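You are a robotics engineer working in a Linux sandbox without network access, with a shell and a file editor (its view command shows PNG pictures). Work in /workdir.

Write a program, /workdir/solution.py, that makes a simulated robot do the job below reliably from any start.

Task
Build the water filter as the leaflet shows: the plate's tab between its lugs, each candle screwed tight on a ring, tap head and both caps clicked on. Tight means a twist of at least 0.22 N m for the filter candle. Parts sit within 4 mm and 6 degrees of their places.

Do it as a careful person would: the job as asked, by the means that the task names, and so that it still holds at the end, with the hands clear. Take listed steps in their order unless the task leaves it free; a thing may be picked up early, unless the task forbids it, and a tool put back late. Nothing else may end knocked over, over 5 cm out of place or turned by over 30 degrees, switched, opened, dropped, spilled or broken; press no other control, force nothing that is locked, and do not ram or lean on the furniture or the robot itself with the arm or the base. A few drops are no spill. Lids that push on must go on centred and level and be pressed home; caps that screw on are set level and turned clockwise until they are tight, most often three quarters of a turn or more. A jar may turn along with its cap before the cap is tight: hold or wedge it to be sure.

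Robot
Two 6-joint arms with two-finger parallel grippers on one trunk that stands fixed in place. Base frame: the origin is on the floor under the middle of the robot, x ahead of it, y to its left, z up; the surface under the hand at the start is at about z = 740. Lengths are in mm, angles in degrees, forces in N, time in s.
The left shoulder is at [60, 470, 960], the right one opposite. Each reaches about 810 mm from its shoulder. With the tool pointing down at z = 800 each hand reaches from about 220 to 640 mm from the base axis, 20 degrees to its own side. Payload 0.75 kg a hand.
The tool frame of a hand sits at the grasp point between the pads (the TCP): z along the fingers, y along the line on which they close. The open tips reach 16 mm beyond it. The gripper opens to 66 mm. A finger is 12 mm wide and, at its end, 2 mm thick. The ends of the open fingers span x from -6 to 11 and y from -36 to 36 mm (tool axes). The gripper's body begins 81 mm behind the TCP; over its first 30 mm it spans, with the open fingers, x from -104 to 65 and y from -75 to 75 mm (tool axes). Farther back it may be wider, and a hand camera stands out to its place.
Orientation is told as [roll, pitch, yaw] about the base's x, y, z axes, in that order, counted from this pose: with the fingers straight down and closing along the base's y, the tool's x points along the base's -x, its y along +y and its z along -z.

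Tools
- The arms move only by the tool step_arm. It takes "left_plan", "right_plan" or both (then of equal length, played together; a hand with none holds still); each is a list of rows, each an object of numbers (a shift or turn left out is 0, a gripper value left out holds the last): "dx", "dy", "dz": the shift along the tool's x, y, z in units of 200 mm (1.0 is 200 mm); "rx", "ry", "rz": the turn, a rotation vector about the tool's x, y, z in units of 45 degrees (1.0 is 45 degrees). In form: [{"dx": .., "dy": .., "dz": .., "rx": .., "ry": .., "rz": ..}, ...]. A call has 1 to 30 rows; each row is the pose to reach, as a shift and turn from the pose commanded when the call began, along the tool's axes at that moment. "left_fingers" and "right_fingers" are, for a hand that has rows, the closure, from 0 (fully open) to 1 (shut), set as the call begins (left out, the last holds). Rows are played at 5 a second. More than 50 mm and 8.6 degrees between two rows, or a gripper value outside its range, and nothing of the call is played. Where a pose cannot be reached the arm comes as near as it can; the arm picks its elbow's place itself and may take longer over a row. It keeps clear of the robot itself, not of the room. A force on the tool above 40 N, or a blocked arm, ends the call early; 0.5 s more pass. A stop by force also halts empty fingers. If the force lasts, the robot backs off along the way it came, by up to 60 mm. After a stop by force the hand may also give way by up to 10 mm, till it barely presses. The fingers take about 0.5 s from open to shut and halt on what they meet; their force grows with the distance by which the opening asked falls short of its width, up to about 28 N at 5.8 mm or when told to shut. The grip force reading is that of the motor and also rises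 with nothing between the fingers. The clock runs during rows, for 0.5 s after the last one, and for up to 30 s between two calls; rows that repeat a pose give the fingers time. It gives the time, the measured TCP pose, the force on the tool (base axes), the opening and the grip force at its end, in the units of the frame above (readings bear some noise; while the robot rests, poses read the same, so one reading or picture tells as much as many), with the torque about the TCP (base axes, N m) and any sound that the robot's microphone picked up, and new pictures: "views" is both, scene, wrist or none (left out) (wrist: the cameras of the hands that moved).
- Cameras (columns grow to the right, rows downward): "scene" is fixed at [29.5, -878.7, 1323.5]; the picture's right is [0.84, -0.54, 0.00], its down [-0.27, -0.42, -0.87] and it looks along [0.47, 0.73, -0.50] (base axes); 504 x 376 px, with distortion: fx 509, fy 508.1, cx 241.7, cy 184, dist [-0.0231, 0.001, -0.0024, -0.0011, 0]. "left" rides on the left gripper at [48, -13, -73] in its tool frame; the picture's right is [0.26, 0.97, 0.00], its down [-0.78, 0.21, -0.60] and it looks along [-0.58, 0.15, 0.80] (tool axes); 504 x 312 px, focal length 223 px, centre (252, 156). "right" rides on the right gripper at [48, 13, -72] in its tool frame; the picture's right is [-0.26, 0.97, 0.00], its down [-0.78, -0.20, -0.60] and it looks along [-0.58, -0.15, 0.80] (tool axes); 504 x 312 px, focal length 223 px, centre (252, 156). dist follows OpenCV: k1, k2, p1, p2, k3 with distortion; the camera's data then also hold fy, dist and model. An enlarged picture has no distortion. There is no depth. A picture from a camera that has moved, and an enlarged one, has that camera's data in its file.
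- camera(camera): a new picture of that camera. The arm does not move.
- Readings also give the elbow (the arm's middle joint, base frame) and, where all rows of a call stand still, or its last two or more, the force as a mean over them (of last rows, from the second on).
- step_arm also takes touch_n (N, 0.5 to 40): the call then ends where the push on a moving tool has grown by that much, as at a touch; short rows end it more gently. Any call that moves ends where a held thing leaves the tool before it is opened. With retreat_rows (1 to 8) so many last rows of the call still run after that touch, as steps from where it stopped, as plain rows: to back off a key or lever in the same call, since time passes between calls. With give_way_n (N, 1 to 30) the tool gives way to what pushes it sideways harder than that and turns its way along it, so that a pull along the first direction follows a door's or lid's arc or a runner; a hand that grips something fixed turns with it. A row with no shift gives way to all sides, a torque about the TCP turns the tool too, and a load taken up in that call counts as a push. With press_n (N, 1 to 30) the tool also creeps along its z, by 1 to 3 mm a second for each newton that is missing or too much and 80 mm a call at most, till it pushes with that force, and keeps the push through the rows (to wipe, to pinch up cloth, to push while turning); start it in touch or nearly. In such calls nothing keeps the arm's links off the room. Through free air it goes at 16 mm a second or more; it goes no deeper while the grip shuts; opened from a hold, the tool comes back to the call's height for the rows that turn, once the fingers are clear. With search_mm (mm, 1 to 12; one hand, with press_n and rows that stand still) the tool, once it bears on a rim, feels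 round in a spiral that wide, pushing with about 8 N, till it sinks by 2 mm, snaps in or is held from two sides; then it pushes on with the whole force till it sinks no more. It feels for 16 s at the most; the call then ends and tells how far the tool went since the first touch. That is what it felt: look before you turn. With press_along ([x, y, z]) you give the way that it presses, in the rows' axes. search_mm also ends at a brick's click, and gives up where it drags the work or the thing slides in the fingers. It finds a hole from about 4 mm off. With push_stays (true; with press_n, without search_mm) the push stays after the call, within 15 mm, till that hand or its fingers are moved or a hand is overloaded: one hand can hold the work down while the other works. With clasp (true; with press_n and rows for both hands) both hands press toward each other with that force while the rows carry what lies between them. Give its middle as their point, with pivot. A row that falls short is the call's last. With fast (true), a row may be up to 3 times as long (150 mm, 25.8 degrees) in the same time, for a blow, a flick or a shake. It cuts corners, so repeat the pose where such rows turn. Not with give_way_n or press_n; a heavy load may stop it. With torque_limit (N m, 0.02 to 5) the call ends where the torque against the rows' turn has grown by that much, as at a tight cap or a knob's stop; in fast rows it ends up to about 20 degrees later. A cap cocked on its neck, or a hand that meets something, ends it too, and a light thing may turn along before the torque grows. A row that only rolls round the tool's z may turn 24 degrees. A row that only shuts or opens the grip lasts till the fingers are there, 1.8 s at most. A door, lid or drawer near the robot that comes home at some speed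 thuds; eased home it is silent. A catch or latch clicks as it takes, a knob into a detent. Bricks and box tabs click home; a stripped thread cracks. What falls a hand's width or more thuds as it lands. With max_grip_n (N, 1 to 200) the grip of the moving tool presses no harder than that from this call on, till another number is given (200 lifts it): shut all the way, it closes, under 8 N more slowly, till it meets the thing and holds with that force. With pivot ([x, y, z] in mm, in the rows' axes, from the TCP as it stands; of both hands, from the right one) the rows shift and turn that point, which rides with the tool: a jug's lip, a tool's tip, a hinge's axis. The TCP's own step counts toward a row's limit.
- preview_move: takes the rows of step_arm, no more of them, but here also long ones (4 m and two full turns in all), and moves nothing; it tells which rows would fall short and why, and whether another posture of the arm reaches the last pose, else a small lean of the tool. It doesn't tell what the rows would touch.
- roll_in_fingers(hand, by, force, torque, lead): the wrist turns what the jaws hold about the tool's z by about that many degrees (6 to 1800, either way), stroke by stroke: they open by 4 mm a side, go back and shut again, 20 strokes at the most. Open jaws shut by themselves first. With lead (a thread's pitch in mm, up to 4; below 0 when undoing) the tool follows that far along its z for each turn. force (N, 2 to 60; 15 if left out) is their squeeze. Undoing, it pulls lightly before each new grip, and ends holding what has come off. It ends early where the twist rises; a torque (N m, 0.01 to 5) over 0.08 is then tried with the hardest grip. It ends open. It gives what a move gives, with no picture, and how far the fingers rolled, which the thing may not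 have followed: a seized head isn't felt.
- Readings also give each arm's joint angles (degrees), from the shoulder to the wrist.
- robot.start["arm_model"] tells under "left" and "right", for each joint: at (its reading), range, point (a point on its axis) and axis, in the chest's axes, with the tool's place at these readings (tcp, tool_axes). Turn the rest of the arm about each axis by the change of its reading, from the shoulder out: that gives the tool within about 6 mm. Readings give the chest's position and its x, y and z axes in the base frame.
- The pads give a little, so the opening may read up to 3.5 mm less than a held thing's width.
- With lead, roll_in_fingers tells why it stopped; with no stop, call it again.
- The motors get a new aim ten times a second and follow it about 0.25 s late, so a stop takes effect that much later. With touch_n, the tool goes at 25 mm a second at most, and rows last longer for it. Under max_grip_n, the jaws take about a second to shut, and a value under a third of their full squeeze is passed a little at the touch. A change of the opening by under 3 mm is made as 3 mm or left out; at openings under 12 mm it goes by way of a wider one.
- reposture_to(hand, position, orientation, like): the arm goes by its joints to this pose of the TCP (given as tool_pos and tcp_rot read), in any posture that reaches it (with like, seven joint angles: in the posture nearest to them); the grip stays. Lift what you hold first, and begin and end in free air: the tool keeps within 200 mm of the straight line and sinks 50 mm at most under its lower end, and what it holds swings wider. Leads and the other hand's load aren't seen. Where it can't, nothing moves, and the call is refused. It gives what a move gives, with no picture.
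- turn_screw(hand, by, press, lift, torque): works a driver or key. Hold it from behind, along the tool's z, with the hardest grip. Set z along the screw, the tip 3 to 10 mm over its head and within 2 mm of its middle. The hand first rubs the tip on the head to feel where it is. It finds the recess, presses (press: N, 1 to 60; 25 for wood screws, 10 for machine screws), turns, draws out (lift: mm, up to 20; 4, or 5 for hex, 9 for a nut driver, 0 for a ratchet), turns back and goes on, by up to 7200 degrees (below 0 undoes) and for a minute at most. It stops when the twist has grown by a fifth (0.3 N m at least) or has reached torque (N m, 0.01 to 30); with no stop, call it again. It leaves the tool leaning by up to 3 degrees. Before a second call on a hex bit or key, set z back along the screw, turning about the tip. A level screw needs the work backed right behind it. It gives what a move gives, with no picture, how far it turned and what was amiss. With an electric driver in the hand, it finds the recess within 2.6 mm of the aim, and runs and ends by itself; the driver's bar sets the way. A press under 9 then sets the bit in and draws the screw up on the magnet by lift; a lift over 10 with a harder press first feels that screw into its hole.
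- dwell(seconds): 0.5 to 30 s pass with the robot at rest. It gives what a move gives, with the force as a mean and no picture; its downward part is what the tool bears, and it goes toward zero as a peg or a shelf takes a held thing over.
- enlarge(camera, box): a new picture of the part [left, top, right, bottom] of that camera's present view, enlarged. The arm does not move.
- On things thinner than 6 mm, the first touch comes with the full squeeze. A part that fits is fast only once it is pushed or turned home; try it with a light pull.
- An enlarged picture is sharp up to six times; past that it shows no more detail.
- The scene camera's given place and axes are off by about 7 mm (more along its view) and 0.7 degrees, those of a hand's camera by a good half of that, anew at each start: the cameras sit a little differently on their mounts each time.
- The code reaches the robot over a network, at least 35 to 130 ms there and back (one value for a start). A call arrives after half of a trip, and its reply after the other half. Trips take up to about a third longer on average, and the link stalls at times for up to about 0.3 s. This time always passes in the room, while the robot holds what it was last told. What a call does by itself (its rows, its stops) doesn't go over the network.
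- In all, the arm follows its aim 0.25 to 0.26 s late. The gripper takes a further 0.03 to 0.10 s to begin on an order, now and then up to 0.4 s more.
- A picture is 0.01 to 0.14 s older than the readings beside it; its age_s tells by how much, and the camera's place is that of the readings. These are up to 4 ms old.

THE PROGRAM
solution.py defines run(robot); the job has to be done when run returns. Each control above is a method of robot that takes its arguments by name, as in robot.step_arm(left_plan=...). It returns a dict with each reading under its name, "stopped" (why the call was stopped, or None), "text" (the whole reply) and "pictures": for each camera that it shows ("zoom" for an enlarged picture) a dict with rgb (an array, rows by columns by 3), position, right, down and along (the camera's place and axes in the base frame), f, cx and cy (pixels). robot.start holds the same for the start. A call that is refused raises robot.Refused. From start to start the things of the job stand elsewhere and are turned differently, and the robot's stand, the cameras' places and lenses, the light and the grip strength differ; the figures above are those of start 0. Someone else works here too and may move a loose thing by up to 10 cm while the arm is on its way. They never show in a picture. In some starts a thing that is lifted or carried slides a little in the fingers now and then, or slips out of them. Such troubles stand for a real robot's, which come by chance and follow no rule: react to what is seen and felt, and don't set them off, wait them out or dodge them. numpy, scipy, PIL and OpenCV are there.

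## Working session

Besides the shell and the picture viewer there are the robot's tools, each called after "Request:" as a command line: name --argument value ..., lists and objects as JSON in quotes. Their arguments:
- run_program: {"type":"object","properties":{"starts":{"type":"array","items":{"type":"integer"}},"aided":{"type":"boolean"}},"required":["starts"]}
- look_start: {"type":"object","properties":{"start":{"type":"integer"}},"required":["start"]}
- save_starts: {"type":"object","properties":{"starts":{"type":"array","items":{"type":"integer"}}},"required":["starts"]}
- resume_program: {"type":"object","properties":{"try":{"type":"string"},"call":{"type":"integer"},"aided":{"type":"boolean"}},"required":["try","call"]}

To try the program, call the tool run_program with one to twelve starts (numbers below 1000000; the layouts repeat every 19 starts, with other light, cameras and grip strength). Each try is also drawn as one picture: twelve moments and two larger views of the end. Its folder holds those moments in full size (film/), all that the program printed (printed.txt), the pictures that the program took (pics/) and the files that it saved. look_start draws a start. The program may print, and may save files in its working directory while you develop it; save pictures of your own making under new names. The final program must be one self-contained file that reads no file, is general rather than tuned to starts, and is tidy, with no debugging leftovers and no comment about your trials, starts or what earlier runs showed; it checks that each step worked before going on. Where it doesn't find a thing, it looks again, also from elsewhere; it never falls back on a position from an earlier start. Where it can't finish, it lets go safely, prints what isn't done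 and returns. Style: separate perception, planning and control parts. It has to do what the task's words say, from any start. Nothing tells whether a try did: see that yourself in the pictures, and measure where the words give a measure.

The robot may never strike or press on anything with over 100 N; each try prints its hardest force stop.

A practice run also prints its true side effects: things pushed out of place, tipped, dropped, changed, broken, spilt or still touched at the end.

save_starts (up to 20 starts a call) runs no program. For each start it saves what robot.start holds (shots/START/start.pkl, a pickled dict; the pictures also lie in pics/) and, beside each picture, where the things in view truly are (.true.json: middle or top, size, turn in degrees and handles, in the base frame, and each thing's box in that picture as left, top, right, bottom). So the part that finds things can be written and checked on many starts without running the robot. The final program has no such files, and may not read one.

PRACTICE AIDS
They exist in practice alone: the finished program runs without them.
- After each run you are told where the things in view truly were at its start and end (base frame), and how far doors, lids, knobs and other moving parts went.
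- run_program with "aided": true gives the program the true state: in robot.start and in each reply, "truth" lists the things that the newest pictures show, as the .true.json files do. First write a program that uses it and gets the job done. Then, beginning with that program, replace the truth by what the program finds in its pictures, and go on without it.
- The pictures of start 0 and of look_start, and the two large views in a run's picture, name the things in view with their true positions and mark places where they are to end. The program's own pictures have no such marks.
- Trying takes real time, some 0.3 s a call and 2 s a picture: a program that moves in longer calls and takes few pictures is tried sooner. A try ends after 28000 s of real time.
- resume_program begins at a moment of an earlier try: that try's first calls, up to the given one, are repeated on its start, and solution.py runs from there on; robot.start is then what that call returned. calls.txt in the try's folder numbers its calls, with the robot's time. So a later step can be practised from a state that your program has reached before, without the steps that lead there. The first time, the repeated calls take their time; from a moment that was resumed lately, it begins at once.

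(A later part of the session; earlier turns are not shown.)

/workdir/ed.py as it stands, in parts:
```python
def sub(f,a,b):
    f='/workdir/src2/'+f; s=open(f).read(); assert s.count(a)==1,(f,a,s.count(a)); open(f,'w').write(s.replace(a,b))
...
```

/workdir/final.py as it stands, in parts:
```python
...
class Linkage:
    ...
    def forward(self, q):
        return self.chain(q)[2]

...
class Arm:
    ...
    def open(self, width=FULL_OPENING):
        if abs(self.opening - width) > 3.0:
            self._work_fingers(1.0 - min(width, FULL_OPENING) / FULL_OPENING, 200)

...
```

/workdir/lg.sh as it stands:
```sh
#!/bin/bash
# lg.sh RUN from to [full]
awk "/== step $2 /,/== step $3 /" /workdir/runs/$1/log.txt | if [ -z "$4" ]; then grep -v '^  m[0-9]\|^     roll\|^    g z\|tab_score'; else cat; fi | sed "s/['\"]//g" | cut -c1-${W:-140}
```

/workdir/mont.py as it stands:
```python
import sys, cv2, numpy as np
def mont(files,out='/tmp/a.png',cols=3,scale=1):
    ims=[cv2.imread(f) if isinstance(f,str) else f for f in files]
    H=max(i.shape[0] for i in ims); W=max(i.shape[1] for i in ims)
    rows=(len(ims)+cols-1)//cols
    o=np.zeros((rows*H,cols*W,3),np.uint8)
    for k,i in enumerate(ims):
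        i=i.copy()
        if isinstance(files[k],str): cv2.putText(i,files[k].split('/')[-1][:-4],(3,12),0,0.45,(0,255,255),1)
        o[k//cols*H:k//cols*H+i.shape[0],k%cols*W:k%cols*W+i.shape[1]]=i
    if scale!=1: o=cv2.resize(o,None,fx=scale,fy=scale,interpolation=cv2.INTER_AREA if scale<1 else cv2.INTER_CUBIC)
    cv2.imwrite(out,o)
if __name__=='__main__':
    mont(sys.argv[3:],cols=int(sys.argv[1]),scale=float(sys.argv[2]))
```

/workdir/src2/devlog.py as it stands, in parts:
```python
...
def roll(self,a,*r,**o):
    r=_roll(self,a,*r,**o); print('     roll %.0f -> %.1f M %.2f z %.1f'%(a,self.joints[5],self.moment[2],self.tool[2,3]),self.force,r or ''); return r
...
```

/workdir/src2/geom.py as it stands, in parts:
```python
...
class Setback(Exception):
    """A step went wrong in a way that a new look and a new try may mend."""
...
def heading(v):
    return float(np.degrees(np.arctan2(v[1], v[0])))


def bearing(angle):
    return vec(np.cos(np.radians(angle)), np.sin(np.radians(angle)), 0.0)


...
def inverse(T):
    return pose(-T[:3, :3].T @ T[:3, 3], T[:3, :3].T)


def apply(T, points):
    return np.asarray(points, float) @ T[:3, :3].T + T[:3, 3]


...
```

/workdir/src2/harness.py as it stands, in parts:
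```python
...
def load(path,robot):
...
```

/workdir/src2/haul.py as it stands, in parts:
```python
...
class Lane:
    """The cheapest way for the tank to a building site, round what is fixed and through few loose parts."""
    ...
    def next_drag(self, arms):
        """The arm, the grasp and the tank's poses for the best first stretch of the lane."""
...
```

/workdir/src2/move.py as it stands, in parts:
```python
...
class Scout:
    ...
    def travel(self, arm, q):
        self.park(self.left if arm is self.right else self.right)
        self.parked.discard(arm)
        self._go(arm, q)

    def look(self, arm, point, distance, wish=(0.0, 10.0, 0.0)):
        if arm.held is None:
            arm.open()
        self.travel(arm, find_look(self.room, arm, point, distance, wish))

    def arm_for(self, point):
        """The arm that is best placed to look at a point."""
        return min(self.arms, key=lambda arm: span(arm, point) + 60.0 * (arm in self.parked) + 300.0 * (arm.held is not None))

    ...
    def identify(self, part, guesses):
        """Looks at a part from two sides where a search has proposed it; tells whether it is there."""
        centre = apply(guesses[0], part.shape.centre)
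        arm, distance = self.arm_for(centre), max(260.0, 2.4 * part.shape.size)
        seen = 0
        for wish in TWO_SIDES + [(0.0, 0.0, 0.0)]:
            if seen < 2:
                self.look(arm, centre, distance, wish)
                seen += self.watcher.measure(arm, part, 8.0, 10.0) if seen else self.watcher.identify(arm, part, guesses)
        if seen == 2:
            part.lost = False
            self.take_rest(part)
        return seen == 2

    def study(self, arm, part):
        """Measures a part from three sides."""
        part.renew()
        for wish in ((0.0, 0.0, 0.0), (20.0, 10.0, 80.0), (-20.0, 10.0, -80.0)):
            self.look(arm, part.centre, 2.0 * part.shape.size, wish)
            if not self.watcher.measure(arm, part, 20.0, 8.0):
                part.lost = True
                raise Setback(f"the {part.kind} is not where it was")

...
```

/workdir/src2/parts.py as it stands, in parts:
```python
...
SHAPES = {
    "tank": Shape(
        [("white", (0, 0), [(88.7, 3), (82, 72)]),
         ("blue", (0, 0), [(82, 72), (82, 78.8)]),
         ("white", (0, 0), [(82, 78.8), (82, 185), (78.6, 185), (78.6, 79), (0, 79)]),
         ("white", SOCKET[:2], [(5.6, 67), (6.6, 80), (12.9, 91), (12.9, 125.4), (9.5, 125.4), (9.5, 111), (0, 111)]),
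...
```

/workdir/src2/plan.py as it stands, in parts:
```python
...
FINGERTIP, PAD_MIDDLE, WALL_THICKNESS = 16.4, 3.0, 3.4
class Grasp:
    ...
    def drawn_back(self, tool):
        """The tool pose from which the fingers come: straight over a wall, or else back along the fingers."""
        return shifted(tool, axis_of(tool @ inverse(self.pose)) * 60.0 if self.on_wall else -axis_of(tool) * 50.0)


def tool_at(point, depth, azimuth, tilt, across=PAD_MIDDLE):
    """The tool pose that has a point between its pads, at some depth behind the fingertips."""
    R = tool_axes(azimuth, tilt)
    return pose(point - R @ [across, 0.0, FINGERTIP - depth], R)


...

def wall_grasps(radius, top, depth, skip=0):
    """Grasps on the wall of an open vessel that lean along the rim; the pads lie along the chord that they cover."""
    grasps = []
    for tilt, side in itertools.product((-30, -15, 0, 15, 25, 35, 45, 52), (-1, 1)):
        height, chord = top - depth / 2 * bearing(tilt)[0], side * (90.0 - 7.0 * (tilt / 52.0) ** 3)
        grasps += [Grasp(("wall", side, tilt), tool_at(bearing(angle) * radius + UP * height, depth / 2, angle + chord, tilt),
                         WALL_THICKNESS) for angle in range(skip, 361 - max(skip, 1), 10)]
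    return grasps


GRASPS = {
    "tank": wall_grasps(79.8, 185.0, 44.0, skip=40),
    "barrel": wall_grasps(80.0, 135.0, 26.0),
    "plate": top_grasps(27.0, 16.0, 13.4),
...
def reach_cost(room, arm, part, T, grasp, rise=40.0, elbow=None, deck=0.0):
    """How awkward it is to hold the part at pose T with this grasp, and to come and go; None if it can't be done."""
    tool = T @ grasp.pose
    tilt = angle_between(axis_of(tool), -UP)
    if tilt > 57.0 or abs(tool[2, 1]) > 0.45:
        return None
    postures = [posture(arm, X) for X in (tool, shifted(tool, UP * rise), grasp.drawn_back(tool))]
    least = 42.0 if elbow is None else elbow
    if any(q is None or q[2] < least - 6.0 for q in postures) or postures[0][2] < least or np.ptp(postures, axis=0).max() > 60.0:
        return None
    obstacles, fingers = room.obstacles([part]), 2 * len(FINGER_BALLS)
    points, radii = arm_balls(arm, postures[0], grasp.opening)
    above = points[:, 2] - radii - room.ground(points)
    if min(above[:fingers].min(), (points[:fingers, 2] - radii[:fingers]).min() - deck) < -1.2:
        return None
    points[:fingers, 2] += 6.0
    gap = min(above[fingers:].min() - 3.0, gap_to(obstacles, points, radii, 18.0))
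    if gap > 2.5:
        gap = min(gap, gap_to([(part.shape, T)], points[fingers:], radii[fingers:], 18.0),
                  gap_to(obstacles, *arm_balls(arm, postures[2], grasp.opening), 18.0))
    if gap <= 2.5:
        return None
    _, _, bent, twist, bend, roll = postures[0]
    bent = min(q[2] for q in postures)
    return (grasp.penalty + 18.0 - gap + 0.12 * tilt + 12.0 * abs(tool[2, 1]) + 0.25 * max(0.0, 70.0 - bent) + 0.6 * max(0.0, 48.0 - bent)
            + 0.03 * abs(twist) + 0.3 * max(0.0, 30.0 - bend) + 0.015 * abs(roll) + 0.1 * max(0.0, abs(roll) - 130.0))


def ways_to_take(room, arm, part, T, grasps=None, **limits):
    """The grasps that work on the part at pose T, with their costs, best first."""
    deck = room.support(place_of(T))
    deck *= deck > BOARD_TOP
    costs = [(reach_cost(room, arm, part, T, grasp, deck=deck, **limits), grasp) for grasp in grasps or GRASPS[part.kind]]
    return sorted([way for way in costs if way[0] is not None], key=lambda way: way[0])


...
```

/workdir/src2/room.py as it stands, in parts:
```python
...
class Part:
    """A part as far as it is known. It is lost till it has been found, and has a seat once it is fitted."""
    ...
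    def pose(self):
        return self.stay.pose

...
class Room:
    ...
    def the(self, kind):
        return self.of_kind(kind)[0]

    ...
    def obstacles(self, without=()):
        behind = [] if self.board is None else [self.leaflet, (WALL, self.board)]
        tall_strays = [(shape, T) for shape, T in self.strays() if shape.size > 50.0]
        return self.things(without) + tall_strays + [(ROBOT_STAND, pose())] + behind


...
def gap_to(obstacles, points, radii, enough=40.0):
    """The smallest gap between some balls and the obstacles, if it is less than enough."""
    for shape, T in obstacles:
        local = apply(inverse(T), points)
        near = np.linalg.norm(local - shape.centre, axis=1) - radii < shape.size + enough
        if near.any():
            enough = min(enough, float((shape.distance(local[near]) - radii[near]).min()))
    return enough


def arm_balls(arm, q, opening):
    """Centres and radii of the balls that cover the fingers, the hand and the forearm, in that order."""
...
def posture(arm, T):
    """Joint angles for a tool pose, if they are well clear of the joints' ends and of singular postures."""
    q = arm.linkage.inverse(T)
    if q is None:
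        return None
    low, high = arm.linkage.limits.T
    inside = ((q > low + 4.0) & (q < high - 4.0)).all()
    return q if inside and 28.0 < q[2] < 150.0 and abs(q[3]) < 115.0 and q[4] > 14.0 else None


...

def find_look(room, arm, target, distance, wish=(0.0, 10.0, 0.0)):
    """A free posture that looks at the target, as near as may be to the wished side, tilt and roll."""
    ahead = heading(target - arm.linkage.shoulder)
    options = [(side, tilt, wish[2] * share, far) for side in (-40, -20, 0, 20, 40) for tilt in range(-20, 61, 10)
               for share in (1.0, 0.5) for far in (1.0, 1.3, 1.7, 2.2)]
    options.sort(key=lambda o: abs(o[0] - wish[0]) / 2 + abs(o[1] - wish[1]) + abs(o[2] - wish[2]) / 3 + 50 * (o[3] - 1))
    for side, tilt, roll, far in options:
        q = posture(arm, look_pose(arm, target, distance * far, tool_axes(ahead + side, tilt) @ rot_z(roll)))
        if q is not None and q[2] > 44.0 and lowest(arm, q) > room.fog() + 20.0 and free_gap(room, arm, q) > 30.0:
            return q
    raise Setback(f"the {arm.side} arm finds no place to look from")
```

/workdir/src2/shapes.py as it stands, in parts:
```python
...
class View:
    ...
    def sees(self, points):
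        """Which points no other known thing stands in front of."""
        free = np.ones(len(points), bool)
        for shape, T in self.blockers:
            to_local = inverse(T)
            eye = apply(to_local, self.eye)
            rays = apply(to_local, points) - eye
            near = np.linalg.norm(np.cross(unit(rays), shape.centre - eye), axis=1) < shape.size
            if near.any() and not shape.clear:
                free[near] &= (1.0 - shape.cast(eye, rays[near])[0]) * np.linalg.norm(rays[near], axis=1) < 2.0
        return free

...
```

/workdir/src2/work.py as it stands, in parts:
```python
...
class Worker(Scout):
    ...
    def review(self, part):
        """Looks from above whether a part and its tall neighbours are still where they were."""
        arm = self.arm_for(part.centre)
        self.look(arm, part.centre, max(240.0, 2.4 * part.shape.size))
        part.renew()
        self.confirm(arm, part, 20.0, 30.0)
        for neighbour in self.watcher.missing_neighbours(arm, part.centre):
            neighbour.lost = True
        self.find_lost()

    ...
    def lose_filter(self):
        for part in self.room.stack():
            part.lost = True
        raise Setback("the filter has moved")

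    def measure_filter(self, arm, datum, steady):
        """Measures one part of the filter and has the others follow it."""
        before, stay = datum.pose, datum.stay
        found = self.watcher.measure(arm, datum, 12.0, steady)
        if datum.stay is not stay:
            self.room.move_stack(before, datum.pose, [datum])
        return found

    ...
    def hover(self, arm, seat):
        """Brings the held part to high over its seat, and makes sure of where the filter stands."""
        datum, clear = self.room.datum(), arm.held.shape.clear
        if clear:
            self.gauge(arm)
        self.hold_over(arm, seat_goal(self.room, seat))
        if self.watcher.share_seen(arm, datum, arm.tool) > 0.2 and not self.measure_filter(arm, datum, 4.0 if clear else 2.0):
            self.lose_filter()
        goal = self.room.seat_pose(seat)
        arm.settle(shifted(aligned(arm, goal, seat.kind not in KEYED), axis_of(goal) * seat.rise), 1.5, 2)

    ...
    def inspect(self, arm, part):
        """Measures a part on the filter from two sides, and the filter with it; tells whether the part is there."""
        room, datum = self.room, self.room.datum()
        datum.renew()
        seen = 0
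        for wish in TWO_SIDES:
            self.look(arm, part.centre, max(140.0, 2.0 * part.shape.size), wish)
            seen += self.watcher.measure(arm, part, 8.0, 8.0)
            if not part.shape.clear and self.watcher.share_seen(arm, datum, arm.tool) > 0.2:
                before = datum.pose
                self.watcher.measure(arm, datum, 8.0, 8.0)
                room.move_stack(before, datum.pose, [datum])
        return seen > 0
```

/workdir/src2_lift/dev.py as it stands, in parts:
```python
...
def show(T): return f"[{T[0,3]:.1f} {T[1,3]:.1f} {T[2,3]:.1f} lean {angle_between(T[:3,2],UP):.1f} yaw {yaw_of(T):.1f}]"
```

```bash
cd /workdir; ./lg.sh 049_start32 7 8 1 | head -16;  ./lg.sh 049_start32 5 6 | grep -v "review\|next_tr"| head -24; ./lg.sh 049_start34 13 14 1 | head -34
```

```text
== step 7 fitting the ring call 532 t 155.0
 > review (ring, [379.1 -319.5 759.1 lean 0.0 yaw 0.4])
  m178 ring 0.00/0.02 d [0. 0. 0. 0. 0. 0.] 0.0s
While fitting the ring: the ring is not where it was.
  m179 ring 0.71/0.95 d [ 1.3 -0.1 -1.8 -0.6  0.   0. ] 0.2s
  m180 ring 0.70/0.92 d [-0.4  2.4 -0.9  1.8  0.3  0.1] 0.2s
 < identify (ring, True, 1, [378.5 -320.1 759.5 lean 0.0 yaw 0.0], [379.3 -319.4 759.0 lean 0.0 yaw 0.7]) 1s
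 > review (ring, [379.3 -319.4 759.0 lean 0.0 yaw 0.7])
  m181 ring 0.00/0.00 d [0. 0. 0. 0. 0. 0.] 0.0s
While fitting the ring: the ring is not where it was.
  m182 ring 0.72/0.94 d [-1.2 -0.2 -2.2 -0.8 -0.4 -0. ] 0.2s
  m183 ring 0.70/0.92 d [-0.6  2.1 -0.   1.8  0.9  0.1] 0.1s
 < identify (ring, True, 1, [381.2 -320.0 759.5 lean 0.0 yaw 0.0], [379.4 -319.3 758.9 lean 0.0 yaw 0.8]) 1s
 > review (ring, [379.4 -319.3 758.9 lean 0.0 yaw 0.8])
  m184 ring 0.08/0.06 d [-0.8 -1.7  0.   0.  -0.  -0. ] 0.1s
While fitting the ring: the ring is not where it was.
== step 5 fitting the plate call 383 t 125.0
 > take_hold (left, plate, (top, 27.0, 20), [520.1 138.8 751.9 lean 0.0 yaw 179.5], call, 387)
 < take_hold (open, 13.2) 1s
 > set_down (left, [346.6 -73.6 752.0 lean 0.0 yaw 150.0])
 < lower -0.5 0s
 > take_hold (right, plate, (top, 27.0, 0), [346.7 -72.7 752.0 lean 0.0 yaw 150.0], call, 414)
 < take_hold (open, 13.2) 1s
 < lower 3.1 0s
 < sits_well (SEATED, plate, False, False, [-1.3 -1.5 3.3 lean 2.7 yaw -0.0]) 0s
While fitting the plate: the plate does not sit right.
 < sits_well (SEATED, plate, False, False, [-1.3 -1.5 3.3 lean 2.7 yaw -0.0]) 0s
 > take_hold (right, plate, (top, 27.0, 0), [376.2 -696.1 919.0 lean 2.7 yaw 92.9], call, 452)
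 < take_hold (open, 13.2) 1s
 < lower -0.4 0s
 < sits_well (SEATED, plate, True, False, [-0.4 -0.7 -0.6 lean 0.1 yaw -0.2]) 0s
== step 6 fitting the vent cap call 486 t 149.0
== step 13 fitting the barrel call 891 t 189.0
 > review (barrel, [341.4 -722.9 740.0 lean 0.0 yaw 150.1])
  m229 barrel 0.58/0.84 d [-3.7  1.3 -0.3 -0.1  0.   2.9] 0.1s
  m230 barrel 0.54/0.83 d [-0.1  0.1 -0.1  0.   0.  -5.5] 0.1s
 < next_transfer (right, 1.8, (wall, -1, 0), True) 1s
 > take_hold (right, barrel, (wall, -1, 0), [337.6 -721.4 739.9 lean 0.1 yaw 154.3], call, 894)
  m231 barrel 0.69/0.73 d [-0.1 -0.4 -0.2 -0.1  0.1 -0. ] 0.1s
  m232 barrel 0.60/0.66 d [ 0.  -0.1 -0.1 -0.   0.1 -0.1] 0.1s
  m233 barrel 0.62/0.62 d [-0.3 -0.1  0.2 -0.   0.1 -0.9] 0.1s
 < take_hold (open, 1.3) 1s
  m234 hand barrel 0.61/0.40 d [-1.9  7.7 -1.1  0.   1.   5.4] 0.3s
  m235 plate 0.27/0.37 d [-0.1  0.1  0.  -0.  -0.1 -0.4] 0.1s
While fitting the barrel: the filter has moved.
 > put_away right
 > set_down (right, [345.5 -851.8 740.0 lean 0.0 yaw 0.0])
    g z 864.3 miss [ 1.2 -0.7  4.  -0.4 -0.3 -0.1] F [ 3.3 -2.3 10.1] 
    g z 864.0 miss [ 1.1 -1.1  6.2 -0.5 -0.5 -0.1] F [ 6.1 -5.9 17.5] 
 < lower -0.7 0s
  m236 whole 0.53/1.00 d [ 6.8 -5.2 -0.4 -0.2 -0.4  1.9] 0.1s
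  m237 whole 0.46/1.00 d [ 7.5 -5.5 -0.3  0.1 -0.4  1.2] 0.2s
  m238 whole 0.48/1.00 d [ 7.  -5.1 -0.3 -0.3 -0.   0.8] 0.2s
  m239 whole 0.56/1.00 d [-0.3 -0.2 -0.7 -0.1  0.1 -0.6] 0.2s
 < identify (tank, True, 1, [424.6 -503.1 740.0 lean 0.0 yaw 120.0], [431.1 -508.5 739.3 lean 0.5 yaw 121.6]) 1s
 > review (barrel, [347.5 -853.9 740.0 lean 0.0 yaw 179.2])
  m240 barrel 0.57/0.85 d [-1.2  0.8 -0.3 -0.1  0.1 -1.2] 0.1s
  m241 barrel 0.54/0.85 d [ 0.1  0.3 -0.1  0.1  0.   4.6] 0.1s
 < next_transfer (right, 1.5, (wall, -1, 0), True) 1s
 > take_hold (right, barrel, (wall, -1, 0), [346.4 -853.1 739.9 lean 0.1 yaw 177.7], call, 937)
  m242 barrel 0.68/0.72 d [ 0.2 -0.4 -0.3 -0.2 -0.   0.7] 0.1s
  m243 barrel 0.59/0.67 d [-0.2 -0.4 -0.1 -0.1 -0.  -0.7] 0.1s
  m244 barrel 0.63/0.62 d [-0.3 -0.2 -0.3 -0.1  0.  -0.3] 0.1s
 < take_hold (open, 1.0) 1s
  m245 hand barrel 0.63/0.39 d [-2.8  6.5 -1.6 -0.   1.3  5.2] 0.5s
  m246 plate 0.26/0.35 d [-2.8  1.4 -0.   0.1 -0.1 -1.1] 0.2s
```

```bash
cd /workdir; grep -h "m[0-9]* plate" <(for s in 33 36 37 39 35; do ./lg.sh 049_start$s 13 14 1; done; for s in 20 25 27 28 30 31 38; do ./lg.sh 047_start$s 13 14 1; done) | cut -c1-80; n=$(./lg.sh 049_start37 13 14 1 | grep -o "m[0-9]* plate" | head -1 | cut -d' ' -f1); python3 mont.py 2 1.3 runs/049_start34/m235plat.jpg runs/049_start34/m246plat.jpg runs/049_start37/${n}plat.jpg runs/049_start34/m239whol.jpg
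```

```text
  m228 plate 0.35/0.27 d [-0.1  0.   0.1  0.  -0.  -0.8] 0.1s
  m239 plate 0.37/0.26 d [-1.1  1.1 -0.3  0.   0.1 -1.2] 0.2s
  m247 plate 0.32/0.33 d [-0.3  0.1  0.1  0.1 -0.2 -0.6] 0.1s
  m258 plate 0.44/0.31 d [-0.5 -0.1 -0.   0.1 -0.1 -0.8] 0.1s
  m246 plate 0.49/0.22 d [-0.1  0.6 -0.4  0.   0.  -0.1] 0.2s
  m261 plate 0.56/0.22 d [-0.2  0.3 -0.3  0.1 -0.1 -0. ] 0.1s
  m235 plate 0.56/0.25 d [ 0.  -0.2 -0.1  0.   0.1  0. ] 0.2s
  m218 plate 0.56/0.23 d [-0.   0.1 -0.1  0.1  0.   0. ] 0.1s
  m214 plate 0.38/0.23 d [ 2.2 -1.8  0.  -0.  -0.1  0. ] 0.1s
  m216 plate 0.56/0.23 d [-0.4  0.2 -0.2  0.1  0.1 -0. ] 0.1s
  m226 plate 0.63/0.25 d [ 0.2  0.2  0.   0.  -0.  -0. ] 0.1s
  m228 plate 0.61/0.25 d [ 0.2  0.1 -0.   0.  -0.  -0. ] 0.1s
  m231 plate 0.57/0.23 d [ 0.1 -0.3  0.   0.  -0.1  0. ] 0.1s
  m260 plate 0.59/0.27 d [-0.   0.1 -0.   0.  -0.1  0.2] 0.1s
```

View /tmp/a.png

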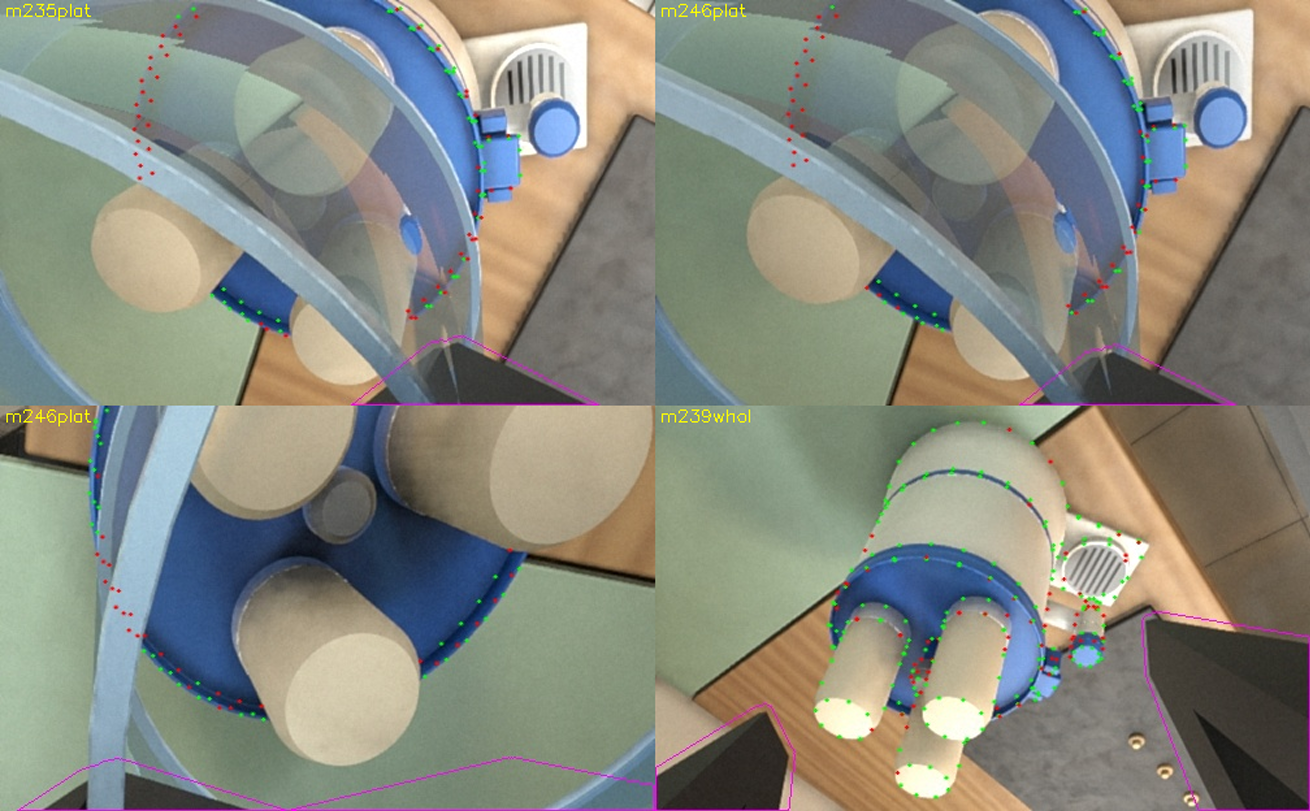

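```bash
cd /workdir; ./lg.sh 049_start40 3 4 | grep -v "^   [a-z]* .*lean\|next_tr" | sed -n 14,50p; ls runs/049_start40/fail*; python3 mont.py 2 1.3 runs/049_start40/film/11*.png runs/049_start40/film/10*.png
```

```text
 < identify (candle, False, 1, [681.1 -321.3 776.5 lean 86.8 yaw 86.9], [748.9 -266.5 776.8 lean 90.2 yaw 16.6]) 1s
 < identify (candle, False, 1, [721.0 -124.6 760.7 lean 57.9 yaw 11.4], [748.9 -266.5 776.8 lean 90.2 yaw 16.6]) 1s
 < identify (candle, True, 1, [830.3 -614.4 764.7 lean 90.5 yaw 9.4], [813.2 -620.0 764.8 lean 90.0 yaw 157.9]) 1s
 > review (candle, [813.2 -620.0 764.8 lean 90.0 yaw 157.9])
 > take_hold (right, candle, (body, -45), [813.0 -620.2 764.5 lean 89.9 yaw -175.5], call, 275)
 < take_hold (open, 46.5) 0s
 > set_down (right, [325.5 -629.7 740.0 lean 0.0 yaw 0.0])
 < lower 1.8 0s
 > review (candle, [589.9 -269.2 752.3 lean 0.1 yaw -0.3])
 > take_hold (right, candle, (body, -20), [589.9 -269.2 752.4 lean 0.0 yaw -0.3], call, 299)
 < take_hold (open, 46.8) 1s
 > set_down (right, [435.1 -286.2 752.0 lean 0.0 yaw 0.0])
 < lower 0.6 0s
 < next_drag (left, (wall, -1, 45), 7, [615.8 59.4 752.0 lean 0.0 yaw 130.3]) 0s
 > take_hold (left, tank, (wall, -1, 45), [622.7 102.4 752.1 lean 0.0 yaw -178.1], call, 322)
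 < take_hold (open, 3.6) 0s
    heave miss [ -3.3 -12.6   3.1  -1.2  -0.2  -0.2] F [-24.   10.4   1.1] el 65 open 3.9 true slip (array([ 0.5,  0.2, -5.6,  2.4]), 1)
    heave miss [-2.9 -8.7  2.9 -0.2 -0.5 -0.6] F [-32.6  14.4   0.3] el 47 open 3.6 true slip (array([-0.6, -2.8, -2.6,  1.7]), 0)
 < lower 3.5 0s
 > review (tank, [614.3 51.8 752.0 lean 0.0 yaw 129.7])
 < next_drag (left, (wall, 1, 45), 3, [625.5 19.8 752.0 lean 0.0 yaw 122.0]) 0s
 > take_hold (left, tank, (wall, 1, 45), [611.1 53.9 752.1 lean 0.0 yaw 131.9], call, 349)
 < take_hold (open, 6.2) 0s
    heave miss [-3.  -4.8 -0.6 -0.4  0.5  0.5] F [-26.4  24.7  -4. ] el 43 open 6.2 true slip (array([-3. , -1.6,  1.5,  3.5]), 0)
 < lower -1.0 0s
 > review (tank, [619.0 11.0 752.0 lean 0.0 yaw 122.4])
While placing the tank: no arm can slide the tank from where it is.
While placing the tank: no arm can slide the tank from where it is.
While placing the tank: no arm can slide the tank from where it is.
While placing the tank: no arm can slide the tank from where it is.
While placing the tank: no arm can slide the tank from where it is.
While placing the tank: no arm can slide the tank from where it is.
While placing the tank: no arm can slide the tank from where it is.
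END 3
runs/049_start40/fail_168.pkl
runs/049_start40/fail_371.pkl
```

```bash
cd /workdir; cat > /tmp/e5.py <<'EOF'
from ed import *
sub('shapes.py','if near.any() and not shape.clear:','if near.any():')
sub('work.py','''        if self.watcher.share_seen(arm, datum, arm.tool) > 0.2 and not self.measure_filter(arm, datum, 4.0 if clear else 2.0):
            self.lose_filter()''','''        share = self.watcher.share_seen(arm, datum, arm.tool)
        if share > 0.15 and not self.measure_filter(arm, datum, 4.0 if clear else 2.0) and share > 0.3:
            self.lose_filter()''')
# looks that see the part
sub('room.py','''def find_look(room, arm, target, distance, wish=(0.0, 10.0, 0.0)):
    """A free posture that looks at the target, as near as may be to the wished side, tilt and roll."""
''','''def looks_at(room, arm, target, distance, wish):
    """Free postures that look at the target, first those that are nearest to the wished side, tilt and roll."""
''')
sub('room.py','''            return q
    raise Setback(f"the {arm.side} arm finds no place to look from")''','''            yield q


def find_look(room, arm, target, distance, wish, share_seen=lambda tool: 1.0):
    """The first posture to look from that shows enough of what is to be seen, or else the best of the first few."""
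    best = -1.0, None
    for q in itertools.islice(looks_at(room, arm, target, distance, wish), 16):
        best = max(best, (share_seen(arm.linkage.forward(q)), q), key=lambda look: look[0])
        if best[0] > 0.6:
            break
    if best[1] is None:
        raise Setback(f"the {arm.side} arm finds no place to look from")
    return best[1]''')
sub('move.py','''    def arm_for(self, point):''','''    def look_at(self, arm, part, distance, wish=(0.0, 10.0, 0.0)):
        """Looks at a part from where other things hide little of it."""
        arm.open()
        share_seen = functools.partial(self.watcher.share_seen, arm, part)
        self.travel(arm, find_look(self.room, arm, part.centre, distance, wish, share_seen))

    def arm_for(self, point):''')
sub('move.py','''        centre = apply(guesses[0], part.shape.centre)
        arm, distance = self.arm_for(centre), max(260.0, 2.4 * part.shape.size)
''','''        supposed = Part(part.kind, guesses[0], part.shape)
        arm, distance = self.arm_for(supposed.centre), max(260.0, 2.4 * part.shape.size)
''')
sub('move.py','''                self.look(arm, centre, distance, wish)
                seen +=''','''                self.look_at(arm, part if seen else supposed, distance, wish)
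                seen +=''')
sub('move.py','''            self.look(arm, part.centre, 2.0 * part.shape.size, wish)''','''            self.look_at(arm, part, 2.0 * part.shape.size, wish)''')
sub('work.py','''        self.look(arm, part.centre, max(240.0, 2.4 * part.shape.size))''','''        self.look_at(arm, part, max(240.0, 2.4 * part.shape.size))''')
sub('work.py','''            self.look(arm, part.centre, max(140.0, 2.0 * part.shape.size), wish)''','''            self.look_at(arm, part, max(140.0, 2.0 * part.shape.size), wish)''')
# steeper wall grasps
sub('plan.py','''def wall_grasps(radius, top, depth, skip=0):''','''def wall_grasps(radius, top, depth, tilts, skip=0, penalty=0.0):''')
sub('plan.py','''itertools.product((-30, -15, 0, 15, 25, 35, 45, 52), (-1, 1))''','''itertools.product(tilts, (-1, 1))''')
sub('plan.py','''side * (90.0 - 7.0 * (tilt / 52.0) ** 3)''','''side * (90.0 - 7.0 * min(tilt / 52.0, 1.15) ** 3)''')
sub('plan.py','''                         WALL_THICKNESS) for angle''','''                         WALL_THICKNESS, penalty) for angle''')
sub('plan.py','''GRASPS = {
    "tank": wall_grasps(79.8, 185.0, 44.0, skip=40),
    "barrel": wall_grasps(80.0, 135.0, 26.0),''','''WALL_TILTS = (-30, -15, 0, 15, 25, 35, 45, 52)
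GRASPS = {
    "tank": wall_grasps(79.8, 185.0, 44.0, WALL_TILTS, 40) + wall_grasps(79.8, 185.0, 36.0, (60, 66), 40, penalty=6.0),
    "barrel": wall_grasps(80.0, 135.0, 26.0, WALL_TILTS),''')
sub('plan.py','''    if tilt > 57.0 or abs''','''    if tilt > (68.0 if part.kind == "tank" else 57.0) or abs''')
EOF
python3 /tmp/e5.py; cat > /tmp/t2.py <<'EOF'
import sys; sys.path[:0]=['/workdir/src2','/workdir']
from job import *
from dev import *
import harness
job=harness.load('/workdir/runs/049_start40/fail_371.pkl',None)
room=job.room; tank=room.the('tank'); print(show(tank.pose), show(room.board))
lane=Lane(room,job.right,job.arms); print(lane.path[:8])
for arm in job.arms:
    for c,g in ways_to_take(room,arm,tank,tank.pose,rise=0.0,elbow=34.0)[:8]:
        print(arm.side,'%.1f'%c,g.family,posture(arm,tank.pose@g.pose))
a,g,p=lane.next_drag(job.arms); print(a.side,g.family,len(p),show(p[-1]))
EOF
python3 /tmp/t2.py; cat src2/fing.py | head -30
```

```text
[615.4 19.1 752.2 lean 0.0 yaw 127.0] [553.4 97.6 752.0 lean 0.0 yaw 1.8]
[[  66.4  -91.6  126.7]
 [  68.8 -100.3  127.2]
 [  69.7 -110.   127.4]
 [  70.  -120.   127.3]
 [  70.  -130.   126.6]
 [  70.  -140.   124.9]
 [  70.  -150.   122.6]
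 [  70.  -160.   120.7]]
left 35.1 ('wall', 1, 45) [ 39.6  50.2  48.4  30.1  43.7 -42.9]
left 37.6 ('wall', 1, 45) [ 42.3  51.7  45.6  18.2  40.1 -24.7]
from shapes import *


class Fingers:
    """The outline of a gripper's two fingers as its own camera sees them, in the tool frame."""

    centre, size, clear = vec(0.0, 0.0, 0.0), 45.0, False
    OUTLINE = [((-1.2, 0.0, 16.4), (-21.1, 5.4, -40.0), 20), ((-1.2, 0.0, 16.4), (8.9, 0.0, 16.4), 8),
               ((8.9, 1.2, 16.4), (17.4, 18.6, -25.0), 20)]
    SECTIONS = [(16.4, -1.2, 8.9, 0.0, 1.8), (-31.0, -17.5, 18.7, 1.0, 21.5), (-44.0, -22.0, 28.5, 1.5, 26.0),
                (-54.0, -24.0, 31.5, 1.5, 27.0), (-64.0, -22.0, 27.0, 1.5, 25.0)]

    def __init__(self, opening):
        self.opening = opening

    def _placed(self, points, side):
        return (np.asarray(points, float) + [0.0, self.opening / 2, 0.0]) * [1.0, side, 1.0]

    def edges(self, eye, spacing):
        points, tangents = [], []
        for side in (-1.0, 1.0):
            for start, end, count in self.OUTLINE:
                a, b = self._placed([start, end], side)
                points.append(a + (b - a) * (np.arange(1, count + 1) / (count + 1))[:, None])
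                tangents.append(np.tile(unit(b - a), (count, 1)))
        return np.vstack(points), np.vstack(tangents)

    def pieces(self):
        """Convex pieces that together hold both fingers."""
        cuts = [[(x, y, z) for x in (x0, x1) for y in (y0, y1)] for z, x0, x1, y0, y1 in self.SECTIONS]Traceback (most recent call last):
  File "/tmp/t2.py", line 11, in <module>
    a,g,p=lane.next_drag(job.arms); print(a.side,g.family,len(p),show(p[-1]))
          ~~~~~~~~~~~~~~^^^^^^^^^^
  File "/workdir/src2/haul.py", line 133, in next_drag
    raise Setback("no arm can slide the tank from where it is")
geom.Setback: no arm can slide the tank from where it is
```

```bash
cd /workdir; cat >> /tmp/t2.py <<'EOF'
EOF
sed -i 's/^a,g,p=lane.*$//' /tmp/t2.py; cat >> /tmp/t2.py <<'EOF'
arm=job.right
res=[]
for g in GRASPS['tank']:
    T=tank.pose@g.pose; q=arm.linkage.inverse(T)
    if q is not None and q[2]>30:
        pts,r=arm_balls(arm,q,g.opening); n=2*len(FINGER_BALLS)
        d=tank.shape.distance(apply(inverse(tank.pose),pts[n:]))-r[n:]
        qb=arm.linkage.inverse(g.drawn_back(T))
        res.append((q[2],g.family,round(heading(T[:3,3]-tank.pose[:3,3])),q,qb is not None and round(qb[2]),posture(arm,T) is not None,round(d.min(),1),int(d.argmin()),round(gap_to(room.obstacles([tank]),pts,r),1)))
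for r in sorted(res,key=lambda r:-r[0])[:22]: print(*r[1:])
print(arm.linkage.limits.T)
EOF
python3 /tmp/t2.py | tail -24
```

```text
('wall', 1, 66) -61 [ 41.7  51.2  56.1 -72.6  25.5  82.3] 52 True -1.0 14 40.0
('wall', 1, 66) -71 [ 45.   52.1  54.4 -74.4  37.8  88.9] 50 True -1.0 14 40.0
('wall', 1, 66) -51 [ 38.5  52.2  54.1 -56.4  14.6  61.1] 49 True -1.0 14 40.0
('wall', 1, 60) -61 [ 41.3  52.3  50.6 -51.9  29.6  61.9] 44 True -0.6 14 40.0
('wall', 1, 60) -71 [ 44.4  53.   49.3 -59.7  40.3  74.7] 43 True -0.6 14 40.0
('wall', 1, 66) -81 [ 48.   55.   48.7 -72.6  50.6  91.1] 43 True -1.0 14 40.0
('wall', 1, 66) -41 [35.5 55.3 48.1  3.9 11.8 -3.6] 43 False -1.0 14 40.0
('wall', 1, 60) -51 [ 38.3  53.7  48.  -31.3  22.4  36.2] 41 True -0.6 14 40.0
('wall', -1, 66) 165 [ 35.3  55.5  47.7  67.3  52.1 -84.7] 42 True -1.0 13 40.0
('wall', 1, 60) -81 [ 47.3  55.8  43.8 -61.7  52.5  80.9] 36 True -0.6 14 40.0
('wall', -1, 60) 165 [ 36.1  56.3  42.9  56.7  53.9 -74.9] 35 True -0.6 13 40.0
('wall', 1, 52) -69 [ 42.4  55.2  41.9 -41.   43.5  54.8] 32 True 0.7 14 40.0
('wall', 1, 60) -41 [35.5 57.4 40.7  0.4 23.1 -0.1] 32 True -0.6 14 40.0
('wall', 1, 52) -59 [ 39.6  55.9  40.6 -28.9  37.2  37.3] 30 True 0.7 14 40.0
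('wall', 1, 52) -79 [ 45.2  56.9  38.6 -47.4  53.2  66.3] 27 True 0.7 14 40.0
('wall', -1, 52) 163 [ 38.2  57.3  37.9  42.8  54.4 -60.8] 26 True 0.7 13 40.0
('wall', 1, 66) -91 [ 50.7  60.9  37.1 -69.6  64.3  90.1] 29 True -1.0 14 40.0
('wall', 1, 66) -31 [ 32.8  61.4  36.   35.   22.5 -38.1] 27 True -1.0 14 40.0
('wall', -1, 66) 175 [ 32.7  61.8  35.2  64.3  65.9 -83.3] 26 True -1.0 13 40.0
('wall', 1, 52) -49 [ 37.   59.2  34.2 -11.6  36.3  14.8] 17 True 0.7 14 40.0
('wall', 1, 60) -91 [ 49.8  62.1  31.5 -61.   66.3  82.5] False True -0.6 14 40.0
('wall', 1, 45) -69 [ 41.1  59.4  30.7 -28.   52.5  40.7] False True 2.6 14 40.0
[[-175. -104.    2. -175. -105. -175.]
 [ 175.   70.  178.  175.  126.  175.]]
```

```bash
cd /workdir; cat > /tmp/t3.py <<'EOF'
import sys; sys.path[:0]=['/workdir/src2','/workdir']
from job import *
from dev import *
tank=SHAPES['tank']
for tilt in (45,52,60,66):
  for depth in (44,36,30,24):
    out=[]
    for ch in (0,3,5,7,10):
        height=185-depth/2*bearing(tilt)[0]
        T=tool_at(bearing(180)*79.8+UP*height,depth/2,180+(90-ch),tilt)
        d=tank.distance(apply(T,HAND_BALLS[:,:3]))-HAND_BALLS[:,3]
        # needed opening: radial range of the wall over the pad's engaged area
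        zs=np.linspace(16.4,-64,60); pts=[]
        for z in zs:
            x0,x1=np.interp(-z,[-16.4,31,44,54,64],[-1.2,-17.5,-22,-24,-22]),np.interp(-z,[-16.4,31,44,54,64],[8.9,18.7,28.5,31.5,27])
            pts+=[(x,0,z) for x in np.linspace(x0,x1,8)]
        P=apply(T,np.array(pts)); P=P[P[:,2]<185]; r=np.hypot(P[:,0],P[:,1])
        out.append('%5.1f/%4.1f'%(d.min(),np.ptp(r)))
    print(tilt,depth,*out,'len',round(np.ptp(P[:,1])), 'deep',round(185-P[:,2].min()))
EOF
python3 /tmp/t3.py
```

```text
45 44   7.5/16.9   4.2/14.6   2.1/13.2  -0.1/11.8  -3.5/ 9.9 len 72 deep 35
45 36  11.0/13.8   7.9/11.7   5.8/10.4   3.7/ 9.1   0.6/ 7.4 len 64 deep 30
45 30  14.1/ 6.2  11.1/ 4.7   9.2/ 3.8   7.2/ 3.4   4.3/ 4.7 len 45 deep 25
45 24  17.6/ 4.5  14.7/ 3.2  12.8/ 2.5  11.0/ 2.8   8.3/ 4.0 len 38 deep 21
52 44   8.5/19.3   5.2/16.9   3.0/15.4   0.7/13.9  -2.7/11.9 len 77 deep 32
52 36  11.0/19.5   7.7/17.1   5.4/15.6   3.1/14.1  -0.4/12.1 len 75 deep 27
52 30  13.2/16.4   9.8/14.1   7.6/12.7   5.3/11.4   1.8/ 9.5 len 67 deep 23
52 24  15.7/ 6.5  12.4/ 5.0  10.2/ 4.1   8.0/ 3.3   4.6/ 4.2 len 44 deep 19
60 44   6.6/21.6   5.6/19.1   3.3/17.5   1.1/16.0  -2.4/13.9 len 82 deep 27
60 36  11.4/22.7   8.3/20.1   6.0/18.5   3.7/17.0   0.2/14.8 len 81 deep 23
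60 30  13.7/23.2  10.3/20.6   8.0/19.0   5.7/17.5   2.1/15.3 len 79 deep 20
60 24  15.8/23.2  12.4/20.6  10.0/19.0   7.7/17.4   4.1/15.2 len 76 deep 17
66 44   1.0/21.9  -0.5/19.4  -1.1/17.8  -1.3/16.3  -3.0/14.2 len 84 deep 23
66 36   5.7/24.2   3.8/21.6   2.8/20.0   2.2/18.4  -0.3/16.2 len 84 deep 20
66 30   9.2/26.0   7.1/23.4   6.0/21.7   5.1/20.0   1.8/17.7 len 84 deep 18
66 24  12.7/27.2  10.5/24.5   9.3/22.7   7.5/21.1   3.9/18.7 len 83 deep 15
```

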